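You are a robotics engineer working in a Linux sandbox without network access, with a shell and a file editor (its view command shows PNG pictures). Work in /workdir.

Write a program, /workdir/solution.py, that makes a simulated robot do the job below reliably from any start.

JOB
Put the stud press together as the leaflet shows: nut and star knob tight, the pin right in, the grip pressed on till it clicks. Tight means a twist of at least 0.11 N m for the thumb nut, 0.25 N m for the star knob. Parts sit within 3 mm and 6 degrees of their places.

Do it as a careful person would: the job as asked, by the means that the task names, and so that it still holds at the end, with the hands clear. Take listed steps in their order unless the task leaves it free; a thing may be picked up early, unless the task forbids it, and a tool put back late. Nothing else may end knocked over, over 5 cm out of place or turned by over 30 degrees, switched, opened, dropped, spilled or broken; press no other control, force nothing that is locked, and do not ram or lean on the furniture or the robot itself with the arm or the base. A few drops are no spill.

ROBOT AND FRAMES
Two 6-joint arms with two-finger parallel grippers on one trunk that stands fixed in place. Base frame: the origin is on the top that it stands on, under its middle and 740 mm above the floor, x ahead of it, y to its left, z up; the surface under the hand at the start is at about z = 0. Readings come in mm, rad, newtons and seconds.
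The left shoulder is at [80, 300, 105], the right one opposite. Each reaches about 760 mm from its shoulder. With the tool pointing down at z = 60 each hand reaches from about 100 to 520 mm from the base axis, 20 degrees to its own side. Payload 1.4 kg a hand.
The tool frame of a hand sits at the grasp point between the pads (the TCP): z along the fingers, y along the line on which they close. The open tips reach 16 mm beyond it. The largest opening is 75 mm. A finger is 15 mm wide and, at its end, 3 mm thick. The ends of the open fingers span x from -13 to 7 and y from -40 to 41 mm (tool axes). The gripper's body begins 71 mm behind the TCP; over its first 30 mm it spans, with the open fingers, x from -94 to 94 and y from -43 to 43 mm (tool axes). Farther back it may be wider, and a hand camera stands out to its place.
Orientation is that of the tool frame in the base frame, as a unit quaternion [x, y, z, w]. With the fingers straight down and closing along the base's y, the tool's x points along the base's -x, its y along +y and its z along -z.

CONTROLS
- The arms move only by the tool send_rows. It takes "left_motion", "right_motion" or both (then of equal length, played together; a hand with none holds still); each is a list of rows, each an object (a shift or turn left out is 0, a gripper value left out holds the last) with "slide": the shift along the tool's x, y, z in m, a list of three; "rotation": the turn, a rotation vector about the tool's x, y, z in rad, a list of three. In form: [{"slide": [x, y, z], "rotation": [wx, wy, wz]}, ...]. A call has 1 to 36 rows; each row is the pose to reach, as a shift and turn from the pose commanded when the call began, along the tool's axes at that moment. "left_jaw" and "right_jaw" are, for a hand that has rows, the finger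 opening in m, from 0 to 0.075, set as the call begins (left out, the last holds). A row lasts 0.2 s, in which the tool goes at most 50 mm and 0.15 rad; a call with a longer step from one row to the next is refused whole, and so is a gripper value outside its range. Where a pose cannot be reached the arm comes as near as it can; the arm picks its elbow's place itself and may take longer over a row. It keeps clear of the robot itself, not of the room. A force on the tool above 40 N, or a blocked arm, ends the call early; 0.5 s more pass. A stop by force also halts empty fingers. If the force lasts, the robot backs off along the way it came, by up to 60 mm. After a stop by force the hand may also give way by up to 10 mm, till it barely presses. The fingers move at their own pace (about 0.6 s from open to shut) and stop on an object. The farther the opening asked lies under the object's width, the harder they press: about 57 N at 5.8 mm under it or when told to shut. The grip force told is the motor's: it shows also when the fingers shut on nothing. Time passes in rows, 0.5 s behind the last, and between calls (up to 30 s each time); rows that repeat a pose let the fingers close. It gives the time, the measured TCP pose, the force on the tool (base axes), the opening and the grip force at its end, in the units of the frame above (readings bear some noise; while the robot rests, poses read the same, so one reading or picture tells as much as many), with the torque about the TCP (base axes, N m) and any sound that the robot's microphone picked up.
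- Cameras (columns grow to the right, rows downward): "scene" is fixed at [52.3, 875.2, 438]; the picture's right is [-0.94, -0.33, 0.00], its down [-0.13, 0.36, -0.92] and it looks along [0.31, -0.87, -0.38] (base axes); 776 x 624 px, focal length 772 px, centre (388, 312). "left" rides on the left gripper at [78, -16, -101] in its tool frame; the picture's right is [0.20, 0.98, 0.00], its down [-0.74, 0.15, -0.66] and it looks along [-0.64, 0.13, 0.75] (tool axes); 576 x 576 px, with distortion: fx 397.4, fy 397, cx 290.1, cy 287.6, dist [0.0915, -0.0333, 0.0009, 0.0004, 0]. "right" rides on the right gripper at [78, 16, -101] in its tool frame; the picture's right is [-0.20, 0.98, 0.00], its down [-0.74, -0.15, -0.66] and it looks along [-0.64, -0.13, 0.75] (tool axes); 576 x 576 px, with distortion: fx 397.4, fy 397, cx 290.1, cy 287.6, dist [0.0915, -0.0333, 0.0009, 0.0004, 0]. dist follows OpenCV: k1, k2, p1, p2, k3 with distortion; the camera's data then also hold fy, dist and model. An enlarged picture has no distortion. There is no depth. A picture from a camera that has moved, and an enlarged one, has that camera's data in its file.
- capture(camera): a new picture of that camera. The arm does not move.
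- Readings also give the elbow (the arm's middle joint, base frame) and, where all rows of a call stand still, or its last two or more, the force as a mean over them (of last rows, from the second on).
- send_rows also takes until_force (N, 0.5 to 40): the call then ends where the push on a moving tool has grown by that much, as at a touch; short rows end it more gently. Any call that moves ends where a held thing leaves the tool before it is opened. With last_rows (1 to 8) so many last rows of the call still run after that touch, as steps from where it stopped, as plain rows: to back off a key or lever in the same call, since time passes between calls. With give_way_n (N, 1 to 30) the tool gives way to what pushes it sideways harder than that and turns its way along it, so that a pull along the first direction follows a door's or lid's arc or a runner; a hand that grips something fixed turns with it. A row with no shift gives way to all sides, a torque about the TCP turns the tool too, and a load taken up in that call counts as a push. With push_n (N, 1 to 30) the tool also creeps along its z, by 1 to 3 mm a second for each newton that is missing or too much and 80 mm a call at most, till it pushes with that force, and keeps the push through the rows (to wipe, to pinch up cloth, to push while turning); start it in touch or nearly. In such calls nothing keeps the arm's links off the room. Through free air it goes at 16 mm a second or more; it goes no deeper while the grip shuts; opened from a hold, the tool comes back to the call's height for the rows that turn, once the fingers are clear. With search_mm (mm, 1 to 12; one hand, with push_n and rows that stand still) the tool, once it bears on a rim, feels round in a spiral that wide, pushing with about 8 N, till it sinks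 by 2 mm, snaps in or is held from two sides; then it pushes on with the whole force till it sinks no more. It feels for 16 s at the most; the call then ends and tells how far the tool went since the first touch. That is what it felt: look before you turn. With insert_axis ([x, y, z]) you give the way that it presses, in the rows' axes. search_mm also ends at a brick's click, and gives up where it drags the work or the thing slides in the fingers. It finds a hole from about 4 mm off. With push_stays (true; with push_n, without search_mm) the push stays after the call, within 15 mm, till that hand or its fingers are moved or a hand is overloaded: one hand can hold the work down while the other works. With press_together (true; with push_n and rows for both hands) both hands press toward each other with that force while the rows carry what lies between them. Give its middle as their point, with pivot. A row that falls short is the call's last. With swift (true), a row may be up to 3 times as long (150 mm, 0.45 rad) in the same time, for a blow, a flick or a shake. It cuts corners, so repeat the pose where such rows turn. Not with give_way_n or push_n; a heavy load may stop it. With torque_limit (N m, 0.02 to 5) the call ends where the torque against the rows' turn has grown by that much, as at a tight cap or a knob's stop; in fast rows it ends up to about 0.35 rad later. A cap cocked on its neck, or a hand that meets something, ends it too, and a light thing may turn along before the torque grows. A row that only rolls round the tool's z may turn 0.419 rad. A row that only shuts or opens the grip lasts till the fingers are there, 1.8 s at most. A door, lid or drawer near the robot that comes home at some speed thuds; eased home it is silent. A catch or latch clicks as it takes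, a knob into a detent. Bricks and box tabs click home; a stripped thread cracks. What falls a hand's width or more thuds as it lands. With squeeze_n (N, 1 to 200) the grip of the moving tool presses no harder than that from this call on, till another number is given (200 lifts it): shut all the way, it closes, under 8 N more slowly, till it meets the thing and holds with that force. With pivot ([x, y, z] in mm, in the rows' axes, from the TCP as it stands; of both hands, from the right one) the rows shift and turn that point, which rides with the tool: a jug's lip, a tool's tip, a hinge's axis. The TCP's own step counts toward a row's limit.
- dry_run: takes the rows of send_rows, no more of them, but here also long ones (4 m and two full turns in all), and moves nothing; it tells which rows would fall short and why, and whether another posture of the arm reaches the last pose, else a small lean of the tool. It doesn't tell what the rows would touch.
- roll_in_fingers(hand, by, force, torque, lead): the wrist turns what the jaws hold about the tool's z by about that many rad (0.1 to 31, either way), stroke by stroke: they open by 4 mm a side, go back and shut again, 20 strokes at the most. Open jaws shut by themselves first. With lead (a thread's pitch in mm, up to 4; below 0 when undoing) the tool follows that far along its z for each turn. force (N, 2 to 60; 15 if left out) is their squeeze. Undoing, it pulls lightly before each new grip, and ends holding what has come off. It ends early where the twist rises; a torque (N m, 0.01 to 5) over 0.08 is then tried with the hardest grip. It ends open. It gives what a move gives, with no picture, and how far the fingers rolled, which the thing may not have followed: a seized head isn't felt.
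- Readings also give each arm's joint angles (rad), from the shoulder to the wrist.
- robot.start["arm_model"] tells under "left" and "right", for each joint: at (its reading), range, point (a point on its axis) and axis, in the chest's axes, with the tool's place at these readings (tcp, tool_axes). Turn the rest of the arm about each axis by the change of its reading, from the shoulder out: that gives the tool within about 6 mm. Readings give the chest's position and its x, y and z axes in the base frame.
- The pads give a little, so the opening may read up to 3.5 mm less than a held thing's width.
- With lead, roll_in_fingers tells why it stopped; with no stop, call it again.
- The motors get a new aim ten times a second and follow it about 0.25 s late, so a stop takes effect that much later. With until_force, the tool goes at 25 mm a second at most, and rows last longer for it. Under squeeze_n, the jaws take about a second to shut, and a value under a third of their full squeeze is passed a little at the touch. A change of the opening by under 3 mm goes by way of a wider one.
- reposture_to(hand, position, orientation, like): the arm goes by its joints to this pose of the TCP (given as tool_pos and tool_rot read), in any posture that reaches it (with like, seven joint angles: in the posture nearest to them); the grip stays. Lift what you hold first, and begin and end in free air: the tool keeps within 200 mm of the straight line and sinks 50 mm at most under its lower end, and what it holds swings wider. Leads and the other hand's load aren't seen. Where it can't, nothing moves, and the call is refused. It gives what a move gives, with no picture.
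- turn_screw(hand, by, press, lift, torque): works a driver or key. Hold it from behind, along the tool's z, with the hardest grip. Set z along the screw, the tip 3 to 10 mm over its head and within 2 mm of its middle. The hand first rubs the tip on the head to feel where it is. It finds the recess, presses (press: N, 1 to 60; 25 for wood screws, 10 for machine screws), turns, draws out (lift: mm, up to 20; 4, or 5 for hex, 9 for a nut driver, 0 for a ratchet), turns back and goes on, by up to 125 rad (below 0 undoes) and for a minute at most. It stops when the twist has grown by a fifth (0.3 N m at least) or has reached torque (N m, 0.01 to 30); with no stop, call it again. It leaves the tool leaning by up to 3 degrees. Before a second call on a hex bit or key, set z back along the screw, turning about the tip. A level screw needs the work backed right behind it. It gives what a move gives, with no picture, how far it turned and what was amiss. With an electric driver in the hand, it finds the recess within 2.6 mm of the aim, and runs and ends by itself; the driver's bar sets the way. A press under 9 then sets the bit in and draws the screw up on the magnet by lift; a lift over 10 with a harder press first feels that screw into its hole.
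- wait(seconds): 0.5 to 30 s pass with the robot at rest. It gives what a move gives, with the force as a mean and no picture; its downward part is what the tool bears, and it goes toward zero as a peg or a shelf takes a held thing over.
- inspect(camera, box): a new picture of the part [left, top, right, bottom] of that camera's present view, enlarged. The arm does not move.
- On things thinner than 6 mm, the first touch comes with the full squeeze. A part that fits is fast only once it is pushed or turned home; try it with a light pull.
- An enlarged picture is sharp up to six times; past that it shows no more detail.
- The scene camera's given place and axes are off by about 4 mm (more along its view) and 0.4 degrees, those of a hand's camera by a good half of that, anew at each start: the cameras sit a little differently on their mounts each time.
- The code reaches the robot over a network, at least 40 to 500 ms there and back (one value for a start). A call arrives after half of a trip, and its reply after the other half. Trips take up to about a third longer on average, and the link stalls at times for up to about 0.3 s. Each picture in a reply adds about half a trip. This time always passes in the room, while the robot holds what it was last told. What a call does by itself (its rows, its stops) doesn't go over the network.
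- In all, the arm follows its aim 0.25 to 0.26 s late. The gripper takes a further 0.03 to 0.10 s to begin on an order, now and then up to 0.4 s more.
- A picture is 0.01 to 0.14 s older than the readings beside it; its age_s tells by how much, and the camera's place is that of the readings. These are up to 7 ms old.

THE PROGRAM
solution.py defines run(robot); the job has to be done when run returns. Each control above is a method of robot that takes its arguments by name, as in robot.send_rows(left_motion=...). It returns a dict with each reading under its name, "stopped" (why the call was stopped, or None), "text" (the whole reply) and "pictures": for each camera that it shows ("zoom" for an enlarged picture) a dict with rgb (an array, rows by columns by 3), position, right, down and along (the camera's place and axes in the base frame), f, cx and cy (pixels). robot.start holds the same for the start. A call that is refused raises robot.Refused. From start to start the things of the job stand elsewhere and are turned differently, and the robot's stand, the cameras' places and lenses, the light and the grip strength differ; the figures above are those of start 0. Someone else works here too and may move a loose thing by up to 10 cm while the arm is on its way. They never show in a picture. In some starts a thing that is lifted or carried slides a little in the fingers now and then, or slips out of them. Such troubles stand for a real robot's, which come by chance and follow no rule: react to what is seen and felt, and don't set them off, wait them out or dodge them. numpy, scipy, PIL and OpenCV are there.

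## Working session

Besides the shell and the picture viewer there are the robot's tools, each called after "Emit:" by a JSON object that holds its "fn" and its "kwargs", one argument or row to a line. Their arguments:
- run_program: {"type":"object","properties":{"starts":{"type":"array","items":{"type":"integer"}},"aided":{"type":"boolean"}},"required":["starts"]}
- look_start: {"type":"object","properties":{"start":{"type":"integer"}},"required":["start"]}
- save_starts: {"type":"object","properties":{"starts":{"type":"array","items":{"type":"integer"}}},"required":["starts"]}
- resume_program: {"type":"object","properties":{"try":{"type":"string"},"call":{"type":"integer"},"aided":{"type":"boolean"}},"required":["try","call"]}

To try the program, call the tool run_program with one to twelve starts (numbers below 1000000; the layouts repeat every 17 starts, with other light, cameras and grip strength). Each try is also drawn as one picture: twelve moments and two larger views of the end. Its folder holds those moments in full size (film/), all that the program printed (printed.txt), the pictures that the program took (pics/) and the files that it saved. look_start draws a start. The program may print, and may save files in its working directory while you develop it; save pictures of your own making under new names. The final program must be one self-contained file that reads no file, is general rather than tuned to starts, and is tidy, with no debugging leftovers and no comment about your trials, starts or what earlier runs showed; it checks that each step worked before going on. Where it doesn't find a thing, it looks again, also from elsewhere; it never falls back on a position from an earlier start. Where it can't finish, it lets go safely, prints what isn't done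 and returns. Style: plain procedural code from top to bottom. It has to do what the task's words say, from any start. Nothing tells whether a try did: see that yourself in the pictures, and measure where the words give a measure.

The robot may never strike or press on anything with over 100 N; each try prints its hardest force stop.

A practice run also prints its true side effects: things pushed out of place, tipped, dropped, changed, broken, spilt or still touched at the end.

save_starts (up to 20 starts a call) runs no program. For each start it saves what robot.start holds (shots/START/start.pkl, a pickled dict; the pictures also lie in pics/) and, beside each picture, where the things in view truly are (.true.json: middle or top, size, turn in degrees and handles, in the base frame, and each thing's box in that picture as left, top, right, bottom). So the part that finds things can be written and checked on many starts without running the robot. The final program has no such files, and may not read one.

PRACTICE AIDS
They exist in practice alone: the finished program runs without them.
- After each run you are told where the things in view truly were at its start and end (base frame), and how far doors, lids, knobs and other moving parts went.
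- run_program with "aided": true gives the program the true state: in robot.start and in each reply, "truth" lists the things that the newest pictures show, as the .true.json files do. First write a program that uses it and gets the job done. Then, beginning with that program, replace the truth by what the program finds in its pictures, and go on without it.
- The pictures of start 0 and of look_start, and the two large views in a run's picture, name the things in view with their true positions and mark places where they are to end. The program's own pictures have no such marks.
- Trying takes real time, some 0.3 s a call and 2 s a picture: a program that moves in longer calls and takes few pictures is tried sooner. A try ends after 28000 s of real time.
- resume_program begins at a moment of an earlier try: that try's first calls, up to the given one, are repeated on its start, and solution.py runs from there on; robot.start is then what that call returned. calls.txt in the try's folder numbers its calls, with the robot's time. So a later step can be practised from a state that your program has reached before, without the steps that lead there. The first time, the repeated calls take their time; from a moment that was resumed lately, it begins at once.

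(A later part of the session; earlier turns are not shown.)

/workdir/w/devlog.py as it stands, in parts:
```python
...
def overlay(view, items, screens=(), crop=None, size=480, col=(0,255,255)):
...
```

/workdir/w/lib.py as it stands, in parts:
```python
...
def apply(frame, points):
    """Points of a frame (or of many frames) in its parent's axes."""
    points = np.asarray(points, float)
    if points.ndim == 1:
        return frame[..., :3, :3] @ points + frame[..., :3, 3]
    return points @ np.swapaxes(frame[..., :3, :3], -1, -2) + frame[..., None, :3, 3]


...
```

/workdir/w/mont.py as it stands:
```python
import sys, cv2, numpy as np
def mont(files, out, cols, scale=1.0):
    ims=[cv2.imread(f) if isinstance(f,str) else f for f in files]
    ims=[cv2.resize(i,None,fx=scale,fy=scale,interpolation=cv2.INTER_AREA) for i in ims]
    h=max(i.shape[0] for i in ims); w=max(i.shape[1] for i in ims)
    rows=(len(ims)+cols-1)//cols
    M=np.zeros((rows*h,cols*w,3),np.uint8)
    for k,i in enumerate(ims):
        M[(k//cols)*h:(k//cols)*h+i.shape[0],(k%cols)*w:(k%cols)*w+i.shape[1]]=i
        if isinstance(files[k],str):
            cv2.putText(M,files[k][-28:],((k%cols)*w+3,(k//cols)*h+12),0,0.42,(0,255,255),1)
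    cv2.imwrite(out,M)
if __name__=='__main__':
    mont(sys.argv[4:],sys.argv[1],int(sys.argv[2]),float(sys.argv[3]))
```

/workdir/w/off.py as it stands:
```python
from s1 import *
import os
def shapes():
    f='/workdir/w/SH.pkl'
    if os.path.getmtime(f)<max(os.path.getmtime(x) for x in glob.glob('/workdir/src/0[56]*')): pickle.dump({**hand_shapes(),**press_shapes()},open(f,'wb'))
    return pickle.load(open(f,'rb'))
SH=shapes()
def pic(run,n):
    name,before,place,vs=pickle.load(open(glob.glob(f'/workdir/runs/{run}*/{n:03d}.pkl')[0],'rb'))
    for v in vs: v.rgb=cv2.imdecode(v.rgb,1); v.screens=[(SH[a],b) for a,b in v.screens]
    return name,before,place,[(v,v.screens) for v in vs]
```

```bash
cd /workdir && X='settle\|anchor' W=140 w/L 015_start0 'RESUMED' 'ZZZ' | cut -c1-140; cat w/o1.txt | cut -c1-200
```

```text
[303] RESUMED ['/workdir/runs/014_start0/snap_905.pkl', '2408.1', '1105.2'] 2408.10
[308] SNAP before pin call 906 t 2413.00 cpu 4.08
[308] SNAP pin in call 907 t 2414.40 cpu 4.09
[321] pressed 0.70 [1.57 1.11 0.6] False
[328] push [-0.38 -0.05 0.09] [-4.11 1.42 0.23]
[329] push [-0.21 0.33 0.03] [-5.73 1.05 -0.82]
[344] pressed 0.73 [0.92 1.14 0.3] False
[355] again lever 0.63 [0.51 -0.32 1.03 3.77 0.66 -1.26]
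[356] SNAP before grip call 934 t 2501.80 cpu 16.70
[363] close grip 2 match 0.77 [0.55 -0.13 0.73 0.01 -0. 0.04] [290.8 -127.49 23.17]
[368] plan grip 1.54 pick_up right 0
[372] hover grip right match 0.81 226.81 [-0.58 0.69 0. -0. -0. 0.04]
[375] shut 20.50 of 21.40 57.00 [0.47 0.69 -0.3 -0.05 -0.03 -0.04]
[381] grasp grip 1 match 0.81 [-1.7 -0.09 0.42 -0.01 -0.17 0.04] gap 20.50
[381] plan grip 0.66 None right 0
[382] SNAP held grip call 951 t 2543.80 cpu 22.46
[396] grasp grip 2 match 0.71 [0.55 0.07 -0.44 -0.12 0.37 0.34] gap 20.50
[397] SNAP hover grip call 958 t 2561.20 cpu 23.67
[401] lever 0.73 [0. 0. 0. -0. 0. 0.44]
[401] grasp grip 2 match 0.71 [0.08 -0.81 -0.41 0.07 -0.09 -0.19] gap 20.50
[401] line [1.05 1.37 2.99 0.3 -0.02 0.74]
[406] lever 0.70 [0. 0. 0. 0. -0. 0.02]
[406] grasp grip 2 match 0.74 [0.03 0.17 0.09 0.04 -0.05 -0.05] gap 20.50
[406] line [0.24 -0.25 -0.14 0.34 -0.12 -0.15]
[409] feed 0 37.72 [-0.56 -37.31 5.54 -0.08 -0.16 0.03] [-0.06 -1.09 -0.33]
[411] feed 0 29.89 [-0.53 -29.65 3.75 -0.16 -0.08 -0.02] [-0.23 -1.23 -0.46]
[413] feed 0 22.51 [-0.66 -22.16 3.97 -0.21 -0.12 -0.09] [-0.41 -1.11 -1.15]
[415] feed 0 14.80 [-0.84 -14.64 2.1 -0.43 -0.11 -0.08] [-0.35 -1.09 -0.77]
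[417] feed 0 7.12 [-0.69 -7.02 1.1 0.01 -0.2 -0.15] [-0.47 -1.24 -0.67]
[419] feed 0 0.23 [0.59 -0.24 0.03 -0.06 -0.28 -0.38] [-0.54 -1.66 -1.18]
[420] feed 0 -0.18 [1.65 0.14 -0.04 -0.09 -0.3 -0.73] [-0.93 -2.36 -0.62]
[429] feed 0 -0.27 [2.24 0.34 0.83 -0.09 -0.17 -0.62] [0.34 0.08 -0.58]
[439] feed 1.50 -2.54 [-0.9 2.66 0.55 0.04 -0.28 -0.05] [-0.48 -1.96 -1.03]
[448] SOUND 974 heard: snap
[448] feed 3 -2.51 [0.8 2.68 1.13 -0.39 -0.15 -0.2] [-0.04 -0.68 0.94]
[462] lever 0.45 [0. 0. 0. 0. -0. -1.19]
[463] pressed 0.64 [-2.52 6.95 2.12] True
[470] push [0.55 0.44 0.77] [-1.34 -3.33 -0.2]
[471] push [-0.4 1.72 3.34] [-0.51 -10.24 2.16]
[481] lever 0.50 [0. 0. 0. -0. 0. 0.48]
[481] pressed 0.73 [-0.03 0.93 0.77] True
layout 0 [336.02 135.16]
  die l:pick_up 3.5 l:None 0.5 w20 z[ 0. -0. -1.] x[-0.9  0.5 -0. ] at[-0. -0. 19.] 0 1s
  guide l:pick_up 2.0 l:None 0.2 w4 z[ 0. -0. -1.] x[-1.  0. -0.] at[20. -0. 15.] 0 0s
  nut l:pick_up 2.3 l:None 0.6 w20 z[ 0. -0. -1.] x[-0.5  0.9 -0. ] at[ 0. -0. 23.] [-64.   4.] 0 1s
  head l:pick_up 0.7 l:None -0.2 w25 z[-0.  -0.7 -0.7] x[ 0.   0.7 -0.7] at[52. -0. 60.] 0 0s
  knob l:pick_up 2.0 l:None 0.4 w37 z[ 0.5 -0.  -0.9] x[-0.9  0.  -0.5] at[ 1.  1. 14.] [-108.    4.] 0 1s
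  spring l:pick_up 3.0 l:None 1.1 w18 z[ 0.7  0.2 -0.7] x[-0.7 -0.2 -0.7] at[-1.  2. 18.] 0 0s
  ram r:pick_up 2.6 r:None 1.1 w23 z[ 0.3  0.9 -0.3] x[-0.1 -0.3 -1. ] at[  1.  -2. 100.] 0 1s
[15]   reserve [inf, 3.0, 3.7, 5.6, 5.4, inf, 5.9, 6.1, 6.3]
  lever l:pick_up 7.7 l:hand_over 5.6 r:None -0.8 w8 z[ 0.   0.7 -0.7] x[-0.  -0.7 -0.7] at[87. -0.  1.] 0 0s
  pin l:pick_up 3.0 l:None 0.3 w15 z[ 1.  -0.3 -0.1] x[0.3 0.9 0.2] at[-0.  1. 42.] 0 0s
  grip r:pick_up 2.9 r:None 1.3 w21 z[ 0.9 -0.1 -0.5] x[-0.  -1.   0.2] at[-4.  0. 43.] 0 1s
layout 2 [340.42  39.17]
  die l:pick_up 5.0 l:None 1.1 w20 z[ 0. -0. -1.] x[0.9 0.5 0. ] at[ 0.  0. 19.] 0 1s
  guide r:pick_up 2.0 r:None 0.2 w4 z[ 0. -0. -1.] x[-1.  0. -0.] at[20. -0. 15.] 0 0s
  nut l:pick_up 4.0 l:None 3.0 w20 z[ 0. -0. -1.] x[-0.3  1.  -0. ] at[-2. -3. 16.] [-40.   8.] 0 1s
  head l:pick_up 7.8 l:put_down 7.0 l:pick_up 3.8 l:put_down 3.8 l:pick_up 0.7 l:None -3.0 w25 z[-0.  -0.7 -0.7] x[ 0.   0.7 -0.7] at[52. -0. 60.] 23 2s
  knob r:pick_up 10.6 r:put_down 8.2 l:pick_up 4.0 l:None -0.2 w37 z[ 0.9  0.  -0.5] x[-0.5 -0.  -0.9] at[-2. -2. 20.] [-116.    0.] 24 5s
  spring r:pick_up 1.7 r:None -0.2 w18 z[ 0.2  0.7 -0.7] x[-0.2 -0.7 -0.7] at[-1. -1. 18.] 0 1s
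  ram r:pick_up 1.2 r:None 0.4 w23 z[ 0.2  0.7 -0.7] x[-0.2 -0.7 -0.7] at[ 2. -1. 92.] 0 1s
[49]   reserve [inf, 3.2, 4.0, 4.8, 4.5, 5.1, 6.0, 10.7, 5.0]
  lever l:pick_up 7.8 l:hand_over 5.9 r:None -0.6 w8 z[ 0.   0.7 -0.7] x[-0.  -0.7 -0.7] at[87. -0.  1.] 0 0s
  pin l:pick_up 3.8 l:None 1.0 w15 z[ 0.7 -0.7 -0.2] x[0.7 0.7 0.2] at[ 0.  2. 42.] 0 1s
  grip r:pick_up 1.7 r:None 0.7 w21 z[ 0.9  0.2 -0.3] x[-0.2  1.  -0.1] at[ 8.  0. 31.] 0 1s
layout 3 [298.14 -60.24]
  die r:pick_up 4.8 r:None 0.7 w20 z[ 0.2  0.1 -1. ] x[-0.8 -0.5 -0.3] at[-1. -0. 19.] 0 1s
  guide r:pick_up 2.0 r:None 0.2 w4 z[ 0. -0. -1.] x[-1. -0. -0.] at[20.  0. 15.] 0 0s
  nut r:pick_up 4.9 r:None 3.0 w20 z[-0.4  0.6 -0.7] x[ 0.4 -0.6 -0.7] at[ 1. -1. 22.] [-44.   0.] 0 1s
  head r:pick_up 5.4 r:None 3.3 w25 z[ 0.   0.5 -0.9] x[-0.   0.9  0.5] at[39.  0. 67.] 0 0s
  knob l:pick_up 9.1 l:None 4.7 w37 z[ 0.9 -0.5  0. ] x[ 0. -0. -1.] at[-2. -2. 19.] [-56.  28.] 24 4s
  spring r:pick_up 1.7 r:None -0.2 w18 z[ 0.4  0.6 -0.7] x[-0.4 -0.6 -0.7] at[-0. -2. 18.] 0 0s
  ram r:pick_up 1.4 r:None 0.2 w23 z[ 0.4  0.6 -0.7] x[-0.4 -0.6 -0.7] at[ 0.  0. 99.] 0 2s
[81]   reserve [inf, 5.6, 6.0, 6.3, inf, inf, 6.9, 7.2, inf]
  lever r:pick_up 10.9 r:hand_over 9.5 l:hand_over 5.3 r:None 0.0 w16 z[ 0.7  0.7 -0.1] x[ 0.7 -0.7  0.1] at[74. 12.  0.] 0 0s
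  pin l:pick_up 6.0 l:None 1.9 w15 z[ 0.5 -0.4 -0.7] x[-0.9 -0.3 -0.4] at[ 2. -2. 41.] 0 0s
  grip r:pick_up 1.7 r:None 0.7 w21 z[ 0.9  0.2 -0.3] x[-0.3  1.  -0.1] at[ 8. -0. 31.] 0 1s
layout 4 [286.48  88.92]
  die l:pick_up 4.8 l:None 0.5 w20 z[ 0. -0. -1.] x[-0.9  0.5 -0. ] at[-0. -0. 19.] 0 1s
  guide l:pick_up 7.6 l:put_down 5.6 l:pick_up 1.9 l:None -1.2 w4 z[ 0. -0. -1.] x[-1. -0. -0.] at[20.  0. 16.] 24 1s
  nut l:pick_up 2.3 l:None 0.6 w20 z[ 0. -0. -1.] x[-0.5  0.9 -0. ] at[ 0. -0. 23.] [-64.   4.] 0 0s
  head l:pick_up 6.6 l:put_down 4.2 r:pick_up 0.9 r:None -1.6 w25 z[ 0.   0.5 -0.9] x[ 0.  -0.9 -0.5] at[51. -0. 60.] 90 4s
  knob l:pick_up 1.8 l:None 0.2 w37 z[ 0.5  0.  -0.9] x[-0.9 -0.  -0.5] at[ 1. -1. 14.] [-120.    0.] 0 0s
  spring r:pick_up 1.4 r:None -0.5 w18 z[ 0.   0.5 -0.9] x[ 0.  -0.9 -0.5] at[-1.  1. 18.] 0 0s
  ram r:pick_up 2.1 r:None 0.8 w23 z[-0.   0.9 -0.5] x[ 0.  -0.5 -0.9] at[ 3. -4. 93.] 0 1s
[109]   reserve [inf, 3.4, 4.2, 4.7, 14.0, 5.5, 5.5, 5.4, 6.0]
  lever l:pick_up 7.4 l:hand_over 5.7 r:None 0.3 w15 z[ 0.9  0.5 -0.1] x[ 0.5 -0.8  0.2] at[101.   5.   0.] 0 0s
  pin l:pick_up 3.8 l:None 1.0 w15 z[ 0.7 -0.7 -0.2] x[0.7 0.7 0.2] at[-2.  0. 42.] 0 1s
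  grip r:pick_up 2.9 r:None 0.5 w21 z[ 0.4  0.3 -0.8] x[ 0.3 -0.9 -0.3] at[-2.  1. 49.] 0 1s
layout 6 [242.57 -14.58]
  die l:pick_up 4.1 l:None 0.9 w20 z[ 0.4 -0.3 -0.9] x[-0.7  0.4 -0.5] at[ 1.  0. 19.] 0 0s
  guide r:pick_up 2.7 r:None 0.4 w4 z[ 0.5 -0.  -0.9] x[-0.9  0.  -0.5] at[20. -1. 15.] 0 0s
  nut l:pick_up 3.8 l:None 2.1 w20 z[ 0. -0. -1.] x[-0.5  0.9 -0. ] at[-0.  0. 22.] [-64.   4.] 0 0s
  head r:pick_up 1.1 r:None -0.5 w25 z[ 0.   0.5 -0.9] x[-0.  -0.9 -0.5] at[51.  0. 60.] 0 0s
  knob l:pick_up 6.5 l:None 2.6 w37 z[ 0.7 -0.7 -0.3] x[-0.2  0.2 -1. ] at[-2. -2. 20.] [-84.  24.] 0 0s
  spring r:pick_up 1.7 r:None -0.2 w18 z[ 0.2  0.7 -0.7] x[-0.2 -0.7 -0.7] at[ 2. -0. 18.] 0 0s
  ram r:pick_up 1.2 r:None 0.4 w23 z[ 0.2  0.7 -0.7] x[-0.2 -0.7 -0.7] at[ 2.  1. 92.] 0 1s
[130]   reserve [inf, 5.0, 10.6, 6.6, 7.9, 7.0, 8.0, 11.1, inf]
  lever r:pick_up 10.8 r:hand_over 9.4 l:hand_over 5.2 r:None -0.4 w8 z[ 0.   0.7 -0.7] x[-0.  -0.7 -0.7] at[ 60.   0. -11.] 0 0s
  pin l:pick_up inf 90 52s
  grip r:pick_up 1.8 r:None 0.7 w21 z[ 0.7  0.1 -0.7] x[-0.2  1.  -0. ] at[ 3. -0. 36.] 0 1s
layout 7 [339.39 -11.36]
  die l:pick_up 4.7 l:None 0.6 w20 z[ 0.1 -0.3 -1. ] x[-0.2  0.9 -0.3] at[ 1.  0. 19.] 0 1s
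  guide l:pick_up 10.4 l:put_down 6.0 l:pick_up 2.2 l:None -1.1 w4 z[ 0.3 -0.  -1. ] x[-1.   0.  -0.3] at[20. -1. 15.] 24 1s
  nut r:pick_up 4.3 r:None 2.3 w20 z[-0.4  0.6 -0.7] x[ 0.4 -0.6 -0.7] at[-1. -1. 22.] [-60.   0.] 0 1s
  head r:pick_up 7.0 r:None 3.5 w36 z[ 0.   0.5 -0.9] x[0.  0.9 0.5] at[48. -0. 26.] 0 0s
  knob l:pick_up 2.0 l:None 0.3 w37 z[ 0.5  0.  -0.9] x[-0.9 -0.  -0.5] at[ 1. -1. 14.] [-116.    0.] 0 1s
  spring r:pick_up 1.7 r:None -0.2 w18 z[ 0.4  0.6 -0.7] x[-0.4 -0.6 -0.7] at[ 1. -2. 18.] 0 1s
  ram r:pick_up 1.2 r:None 0.4 w23 z[ 0.2  0.7 -0.7] x[-0.2 -0.7 -0.7] at[ 1. -2. 92.] 0 2s
[206]   reserve [inf, 4.0, 5.5, 5.2, inf, 6.0, 6.5, inf, 5.7]
  lever r:pick_up 9.6 r:hand_over 8.3 l:hand_over 4.0 r:None -1.2 w8 z[ 0.   0.7 -0.7] x[-0.  -0.7 -0.7] at[ 60.   0. -11.] 0 1s
  pin l:pick_up 4.0 l:None 1.0 w15 z[ 0.7 -0.7 -0.2] x[0.7 0.7 0.2] at[-2.  1. 42.] 0 0s
  grip r:pick_up 1.6 r:None 0.7 w21 z[ 0.5  0.1 -0.9] x[-0.1  1.   0. ] at[ 8.  0. 31.] 0 1s
layout 8 [288.78 139.46]
  die l:pick_up 3.5 l:None 0.5 w20 z[-0. -0. -1.] x[-0.9  0.5 -0. ] at[ 0. -0. 19.] 0 0s
  guide l:pick_up 2.2 l:None 0.2 w4 z[ 0.3 -0.  -1. ] x[-1.  -0.  -0.3] at[20. -1. 15.] 0 0s
  nut l:pick_up 2.3 l:None 0.6 w20 z[-0. -0. -1.] x[-0.5  0.9 -0. ] at[ 0.  0. 22.] [-64.   4.] 0 0s
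  head r:pick_up 0.7 r:None -0.2 w25 z[-0.   0.7 -0.7] x[ 0.  -0.7 -0.7] at[48. -0. 60.] 0 0s
  knob l:pick_up 2.0 l:None 0.4 w37 z[ 0.5 -0.  -0.9] x[-0.9  0.  -0.5] at[-0.  2. 14.] [-116.    4.] 0 1s
  spring r:pick_up 1.9 r:None -0.2 w18 z[-0.   0.7 -0.7] x[ 0.  -0.7 -0.7] at[-0. -2. 18.] 0 0s
  ram r:pick_up 1.8 r:None 0.7 w23 z[-0.   0.9 -0.5] x[ 0.  -0.5 -0.9] at[ 5. -1. 93.] 0 1s
[227]   reserve [inf, 3.1, 3.8, 4.3, inf, 5.7, 6.1, 6.1, 5.0]
  lever r:pick_up 9.2 r:hand_over 7.8 l:hand_over 3.6 r:None -1.6 w8 z[-0.   0.6 -0.8] x[ 0.  -0.8 -0.6] at[ 63.   0. -12.] 0 0s
  pin l:pick_up 4.1 l:None 0.6 w15 z[ 0.9 -0.4 -0.2] x[0.5 0.8 0.4] at[-0.  1. 42.] 0 1s
  grip r:pick_up 1.8 r:None 0.7 w21 z[ 0.9  0.2 -0.3] x[ 0.3 -1.   0.1] at[ 4.  0. 42.] 0 0s
layout 10 [294.11 -10.34]
  die l:pick_up 4.5 l:None 1.4 w20 z[-0. -0. -1.] x[ 1.   0.3 -0. ] at[-0. -0. 19.] 0 1s
  guide l:pick_up 2.2 l:None 0.2 w4 z[ 0.3 -0.  -1. ] x[-1.   0.  -0.3] at[20. -1. 15.] 0 0s
  nut r:pick_up 4.3 r:None 2.3 w20 z[-0.4  0.6 -0.7] x[ 0.4 -0.6 -0.7] at[ 1. -2. 22.] [-60.   0.] 0 0s
  head r:pick_up 0.7 r:None -0.2 w25 z[ 0.   0.7 -0.7] x[-0.  -0.7 -0.7] at[48.  0. 60.] 0 0s
  knob l:pick_up 1.9 l:None 0.2 w37 z[ 0.5 -0.  -0.9] x[-0.9  0.  -0.5] at[ 1.  1. 14.] [-120.    4.] 0 0s
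  spring r:pick_up 1.5 r:None -0.3 w18 z[ 0.   0.5 -0.9] x[-0.  -0.9 -0.5] at[ 1. -1. 18.] 0 0s
  ram r:pick_up 1.2 r:None 0.4 w23 z[ 0.2  0.7 -0.7] x[-0.2 -0.7 -0.7] at[ 2.  1. 92.] 0 1s
[250]   reserve [inf, 4.5, 5.6, 5.8, inf, 6.0, 6.6, 6.2, 6.3]
  lever l:pick_up 8.1 l:hand_over 6.2 r:None 0.8 w15 z[ 0.9  0.5 -0.1] x[ 0.5 -0.8  0.2] at[101.   5.   0.] 0 0s
  pin l:pick_up 4.4 l:None 1.5 w15 z[ 0.5 -0.8 -0.4] x[0.9 0.4 0.2] at[ 1.  2. 41.] 0 1s
  grip r:pick_up 1.6 r:None 0.7 w21 z[ 0.7  0.1 -0.7] x[-0.2  1.  -0. ] at[ 8.  0. 31.] 0 1s
layout 12 [344.8  -62.59]
  die l:pick_up 5.0 l:None 0.9 w20 z[ 0.4 -0.3 -0.9] x[-0.7  0.4 -0.5] at[ 1. -1. 19.] 0 0s
  guide l:pick_up 6.4 l:put_down 5.3 r:pick_up 1.9 r:None -1.2 w4 z[ 0. -0. -1.] x[-1.  0. -0.] at[20.  0. 15.] 24 1s
  nut r:pick_up 4.4 r:None 2.6 w20 z[-0.2  0.1 -1. ] x[-0.8  0.5  0.3] at[ 0. -1. 22.] [-68.   8.] 0 0s
  head r:pick_up 0.7 r:None -0.2 w25 z[ 0.   0.7 -0.7] x[-0.  -0.7 -0.7] at[48.  0. 60.] 0 0s
  knob l:pick_up 2.3 l:None 0.6 w37 z[ 0.5 -0.2 -0.9] x[-0.8  0.3 -0.5] at[-0.  2. 14.] [-88.  20.] 0 0s
  spring r:pick_up 1.7 r:None -0.2 w18 z[ 0.4  0.6 -0.7] x[-0.4 -0.6 -0.7] at[-1.  1. 18.] 0 0s
  ram r:pick_up 1.4 r:None 0.2 w23 z[ 0.4  0.6 -0.7] x[-0.4 -0.6 -0.7] at[ 0. -0. 99.] 0 1s
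[272]   reserve [inf, 5.5, 6.0, 5.7, 6.2, 6.7, 6.6, inf, 7.1]
  lever r:pick_up 10.7 r:hand_over 9.3 l:hand_over 5.1 r:None -0.2 w16 z[ 0.9  0.5 -0.1] x[-0.5  0.9 -0.2] at[65.  5.  0.] 0 0s
  pin l:pick_up 5.0 l:None 1.6 w15 z[ 1.  -0.2 -0.1] x[-0.3 -0.8 -0.5] at[ 0. -0. 42.] 0 1s
  grip r:pick_up 1.6 r:None 0.7 w21 z[ 0.9  0.2 -0.3] x[-0.2  1.  -0.1] at[ 8. -0. 31.] 0 1s
layout 13 [249.31  -7.03]
  die l:pick_up 4.2 l:None 0.8 w20 z[ 0. -0. -1.] x[1.  0.3 0. ] at[-0.  0. 19.] 0 0s
  guide l:pick_up 2.2 l:None 0.2 w4 z[ 0.3  0.  -1. ] x[-1.  -0.  -0.3] at[20. -1. 15.] 0 0s
  nut l:pick_up 3.0 l:None 1.2 w20 z[ 0. -0. -1.] x[-0.5  0.9 -0. ] at[ 0.  0. 22.] [-64.   4.] 0 1s
  head l:pick_up 3.4 l:put_down 3.3 l:pick_up 0.3 l:None -1.9 w25 z[ 0.  -0.5 -0.9] x[-0.   0.9 -0.5] at[49. -0. 60.] 24 1s
  knob l:pick_up 8.2 l:put_down 6.0 l:pick_up 2.5 l:None -1.4 w37 z[ 0.5 -0.  -0.9] x[-0.9  0.  -0.5] at[-1.  2. 21.] [-120.    8.] 24 5s
  spring r:pick_up 1.7 r:None -0.1 w18 z[-0.   0.5 -0.9] x[ 0.  -0.9 -0.5] at[ 0. -1. 18.] 0 0s
  ram r:pick_up 1.2 r:None 0.4 w23 z[ 0.2  0.7 -0.7] x[-0.2 -0.7 -0.7] at[ 2.  1. 92.] 0 1s
[302]   reserve [inf, 5.2, 10.8, 6.4, inf, 6.7, 7.1, inf, 7.3]
  lever r:pick_up 10.0 r:hand_over 8.6 l:hand_over 4.4 r:None -0.8 w8 z[-0.   0.7 -0.7] x[ 0.  -0.7 -0.7] at[ 60.   0. -11.] 0 0s
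  pin l:pick_up 13.1 l:put_down 13.1 l:pick_up 10.1 l:None 6.6 w15 z[ 0.7 -0.6 -0.4] x[-0.7 -0.6 -0.4] at[ 3. -3. 40.] 24 13s
  grip r:pick_up 1.6 r:None 0.7 w21 z[ 0.8  0.2 -0.5] x[-0.2  1.  -0.1] at[ 8. -0. 31.] 0 1s
```

View /workdir/runs/015_start0/film.png

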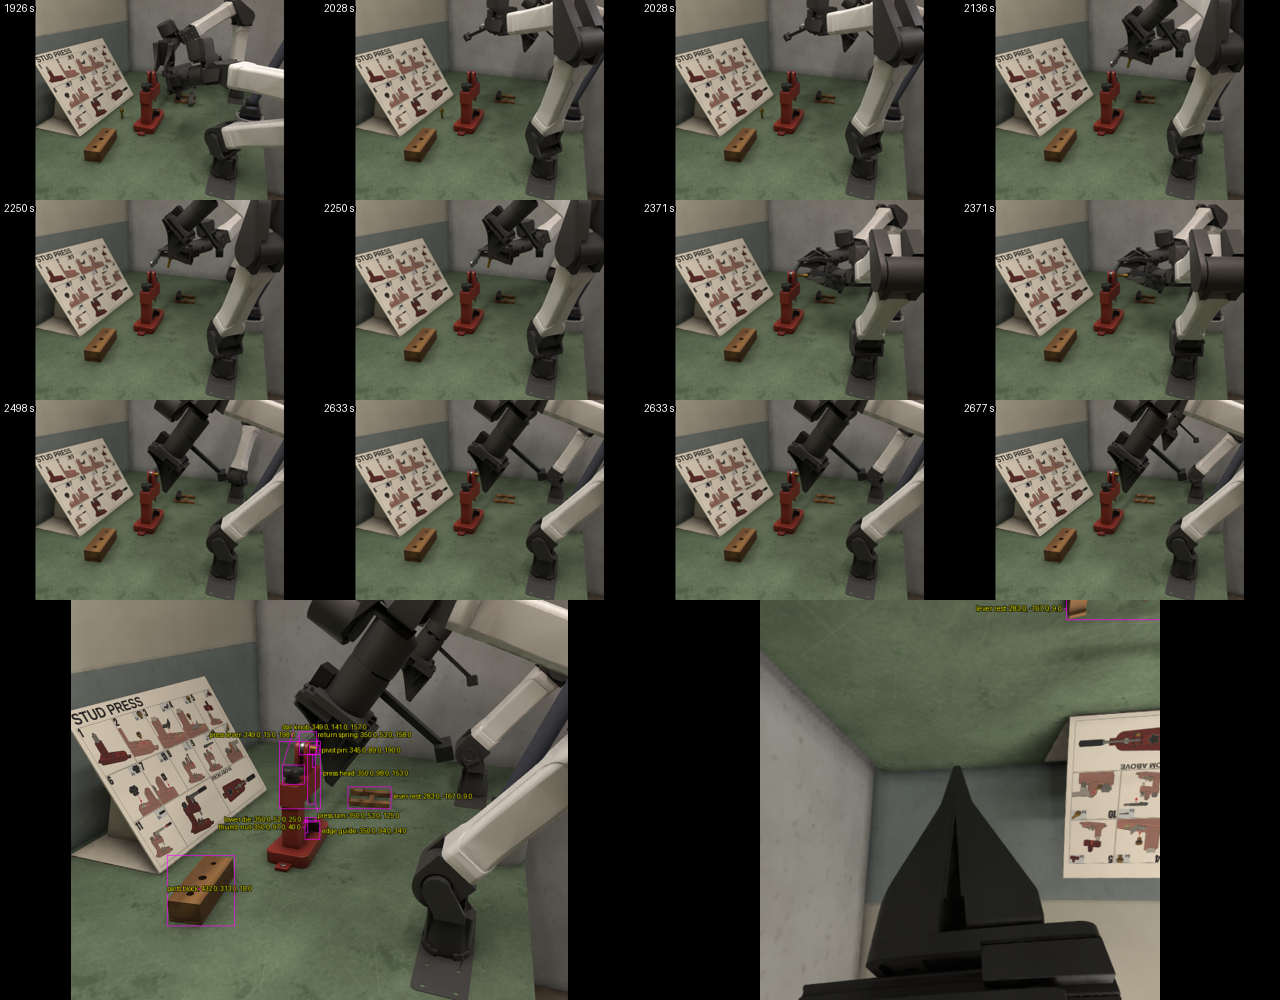

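```bash
cd /workdir/w && ls ../runs/015_start0/*.jpg | xargs -n1 basename | tr '\n' ' '; cat > c4.py <<'E'
from off import *
from mont import mont
ims=[]
for run,n in (('015_start0',1),('015_start0',2),('014_start0',34),('014_start0',35)):
    name,before,place,sights=pic(run,n)
    for v,s in sights: ims.append(overlay(v,[(SH[name],place)],s,crop=apply(place,SH[name].bounds),size=400))
mont(ims,'m.png',4)
E
python3 c4.py; X='settle\|anchor' W=140 ./L 014_start0 'pin in' 'before grip'
```

```text
001_seated_pin.jpg 002_seated_pin.jpg 003_seated_lever.jpg 004_close_grip.jpg 005_hover_grip.jpg 006_grasp_grip.jpg 007_grasp_grip.jpg 008_grasp_grip.jpg 009_grasp_grip.jpg 010_seated_grip.jpg 011_seated_grip.jpg [810] SNAP pin in call 905 t 2408.10 cpu 39.90
[836] pressed 0.72 [0.2 0.95 0.94] False
[846] push [0.09 1.29 -0.32] [-8.63 0.97 -0.04]
[847] push [0.25 1.74 -0.53] [-16.15 0.86 -1.18]
[861] pressed 0.70 [0.25 0.82 0.41] False
[873] again lever 0.67 [0.76 0.62 0.31 3.59 -2.51 -0.07]
[874] SNAP before grip call 935 t 2512.70 cpu 55.89
```

View /workdir/w/m.png

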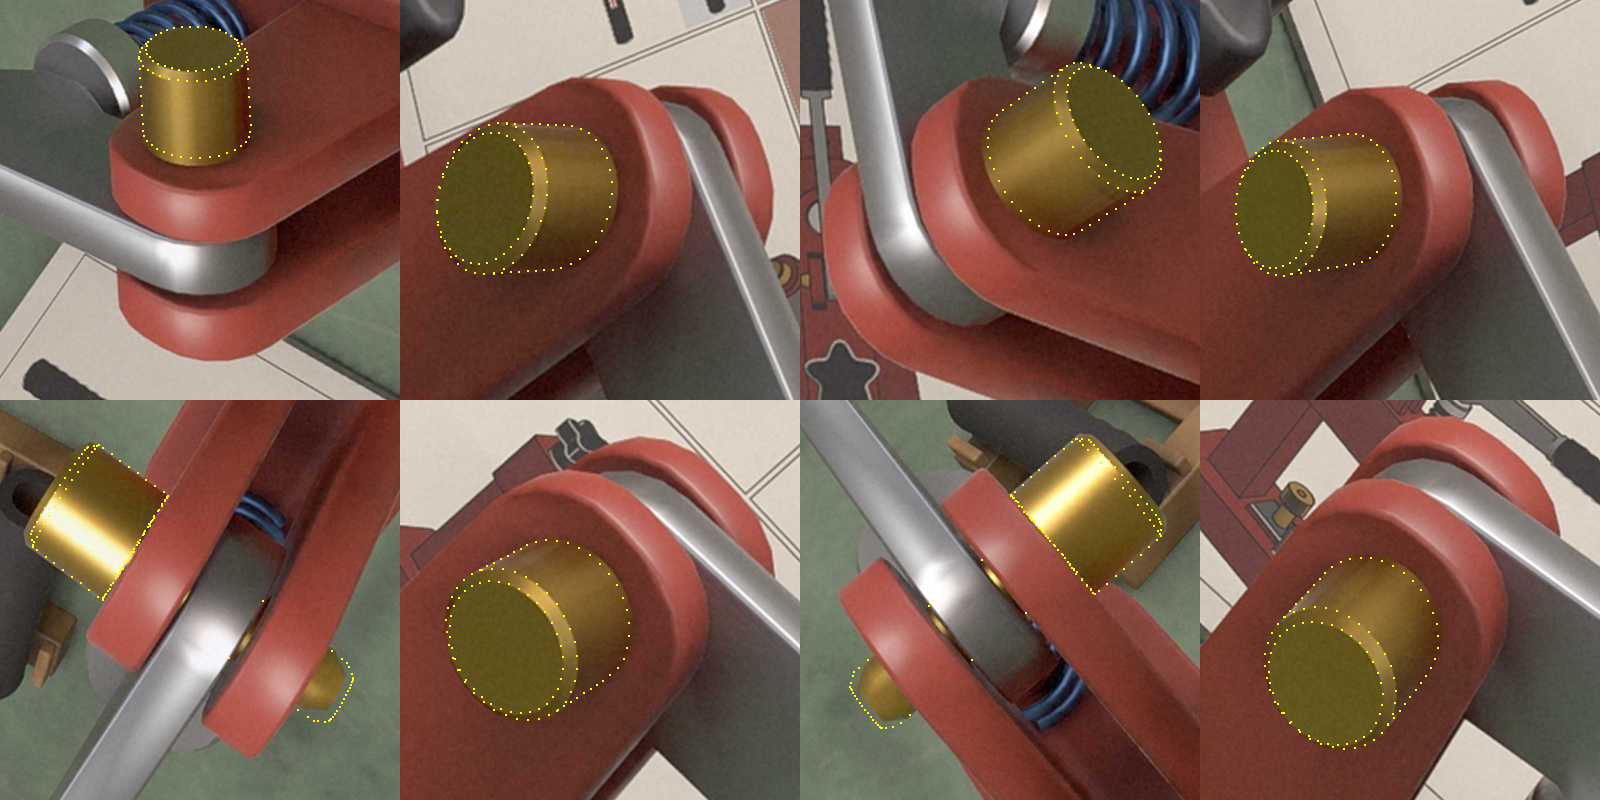

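```bash
cd /workdir/runs/015_start0 && python3 ../../w/mont.py ../../w/m.png 1 0.8 010_seated_grip.jpg 011_seated_grip.jpg; sed -n '/heard/,$p' log.txt | grep 'anchor\|lever'
```

```text
[462]    lever 0.45 [ 0.    0.    0.    0.   -0.   -1.19]
[462]    anchor right 0.73 116.71 [-0.08 -1.44  0.22]
[462]    anchor right 0.52 56.20 [-0.7   0.37 -2.04]
[481]    lever 0.50 [ 0.    0.    0.   -0.    0.    0.48]
[481]    anchor right 0.68 145.33 [-0.05  0.68 -0.09]
[481]    anchor right 0.42 190.20 [ 0.99  0.15 -0.15]
```

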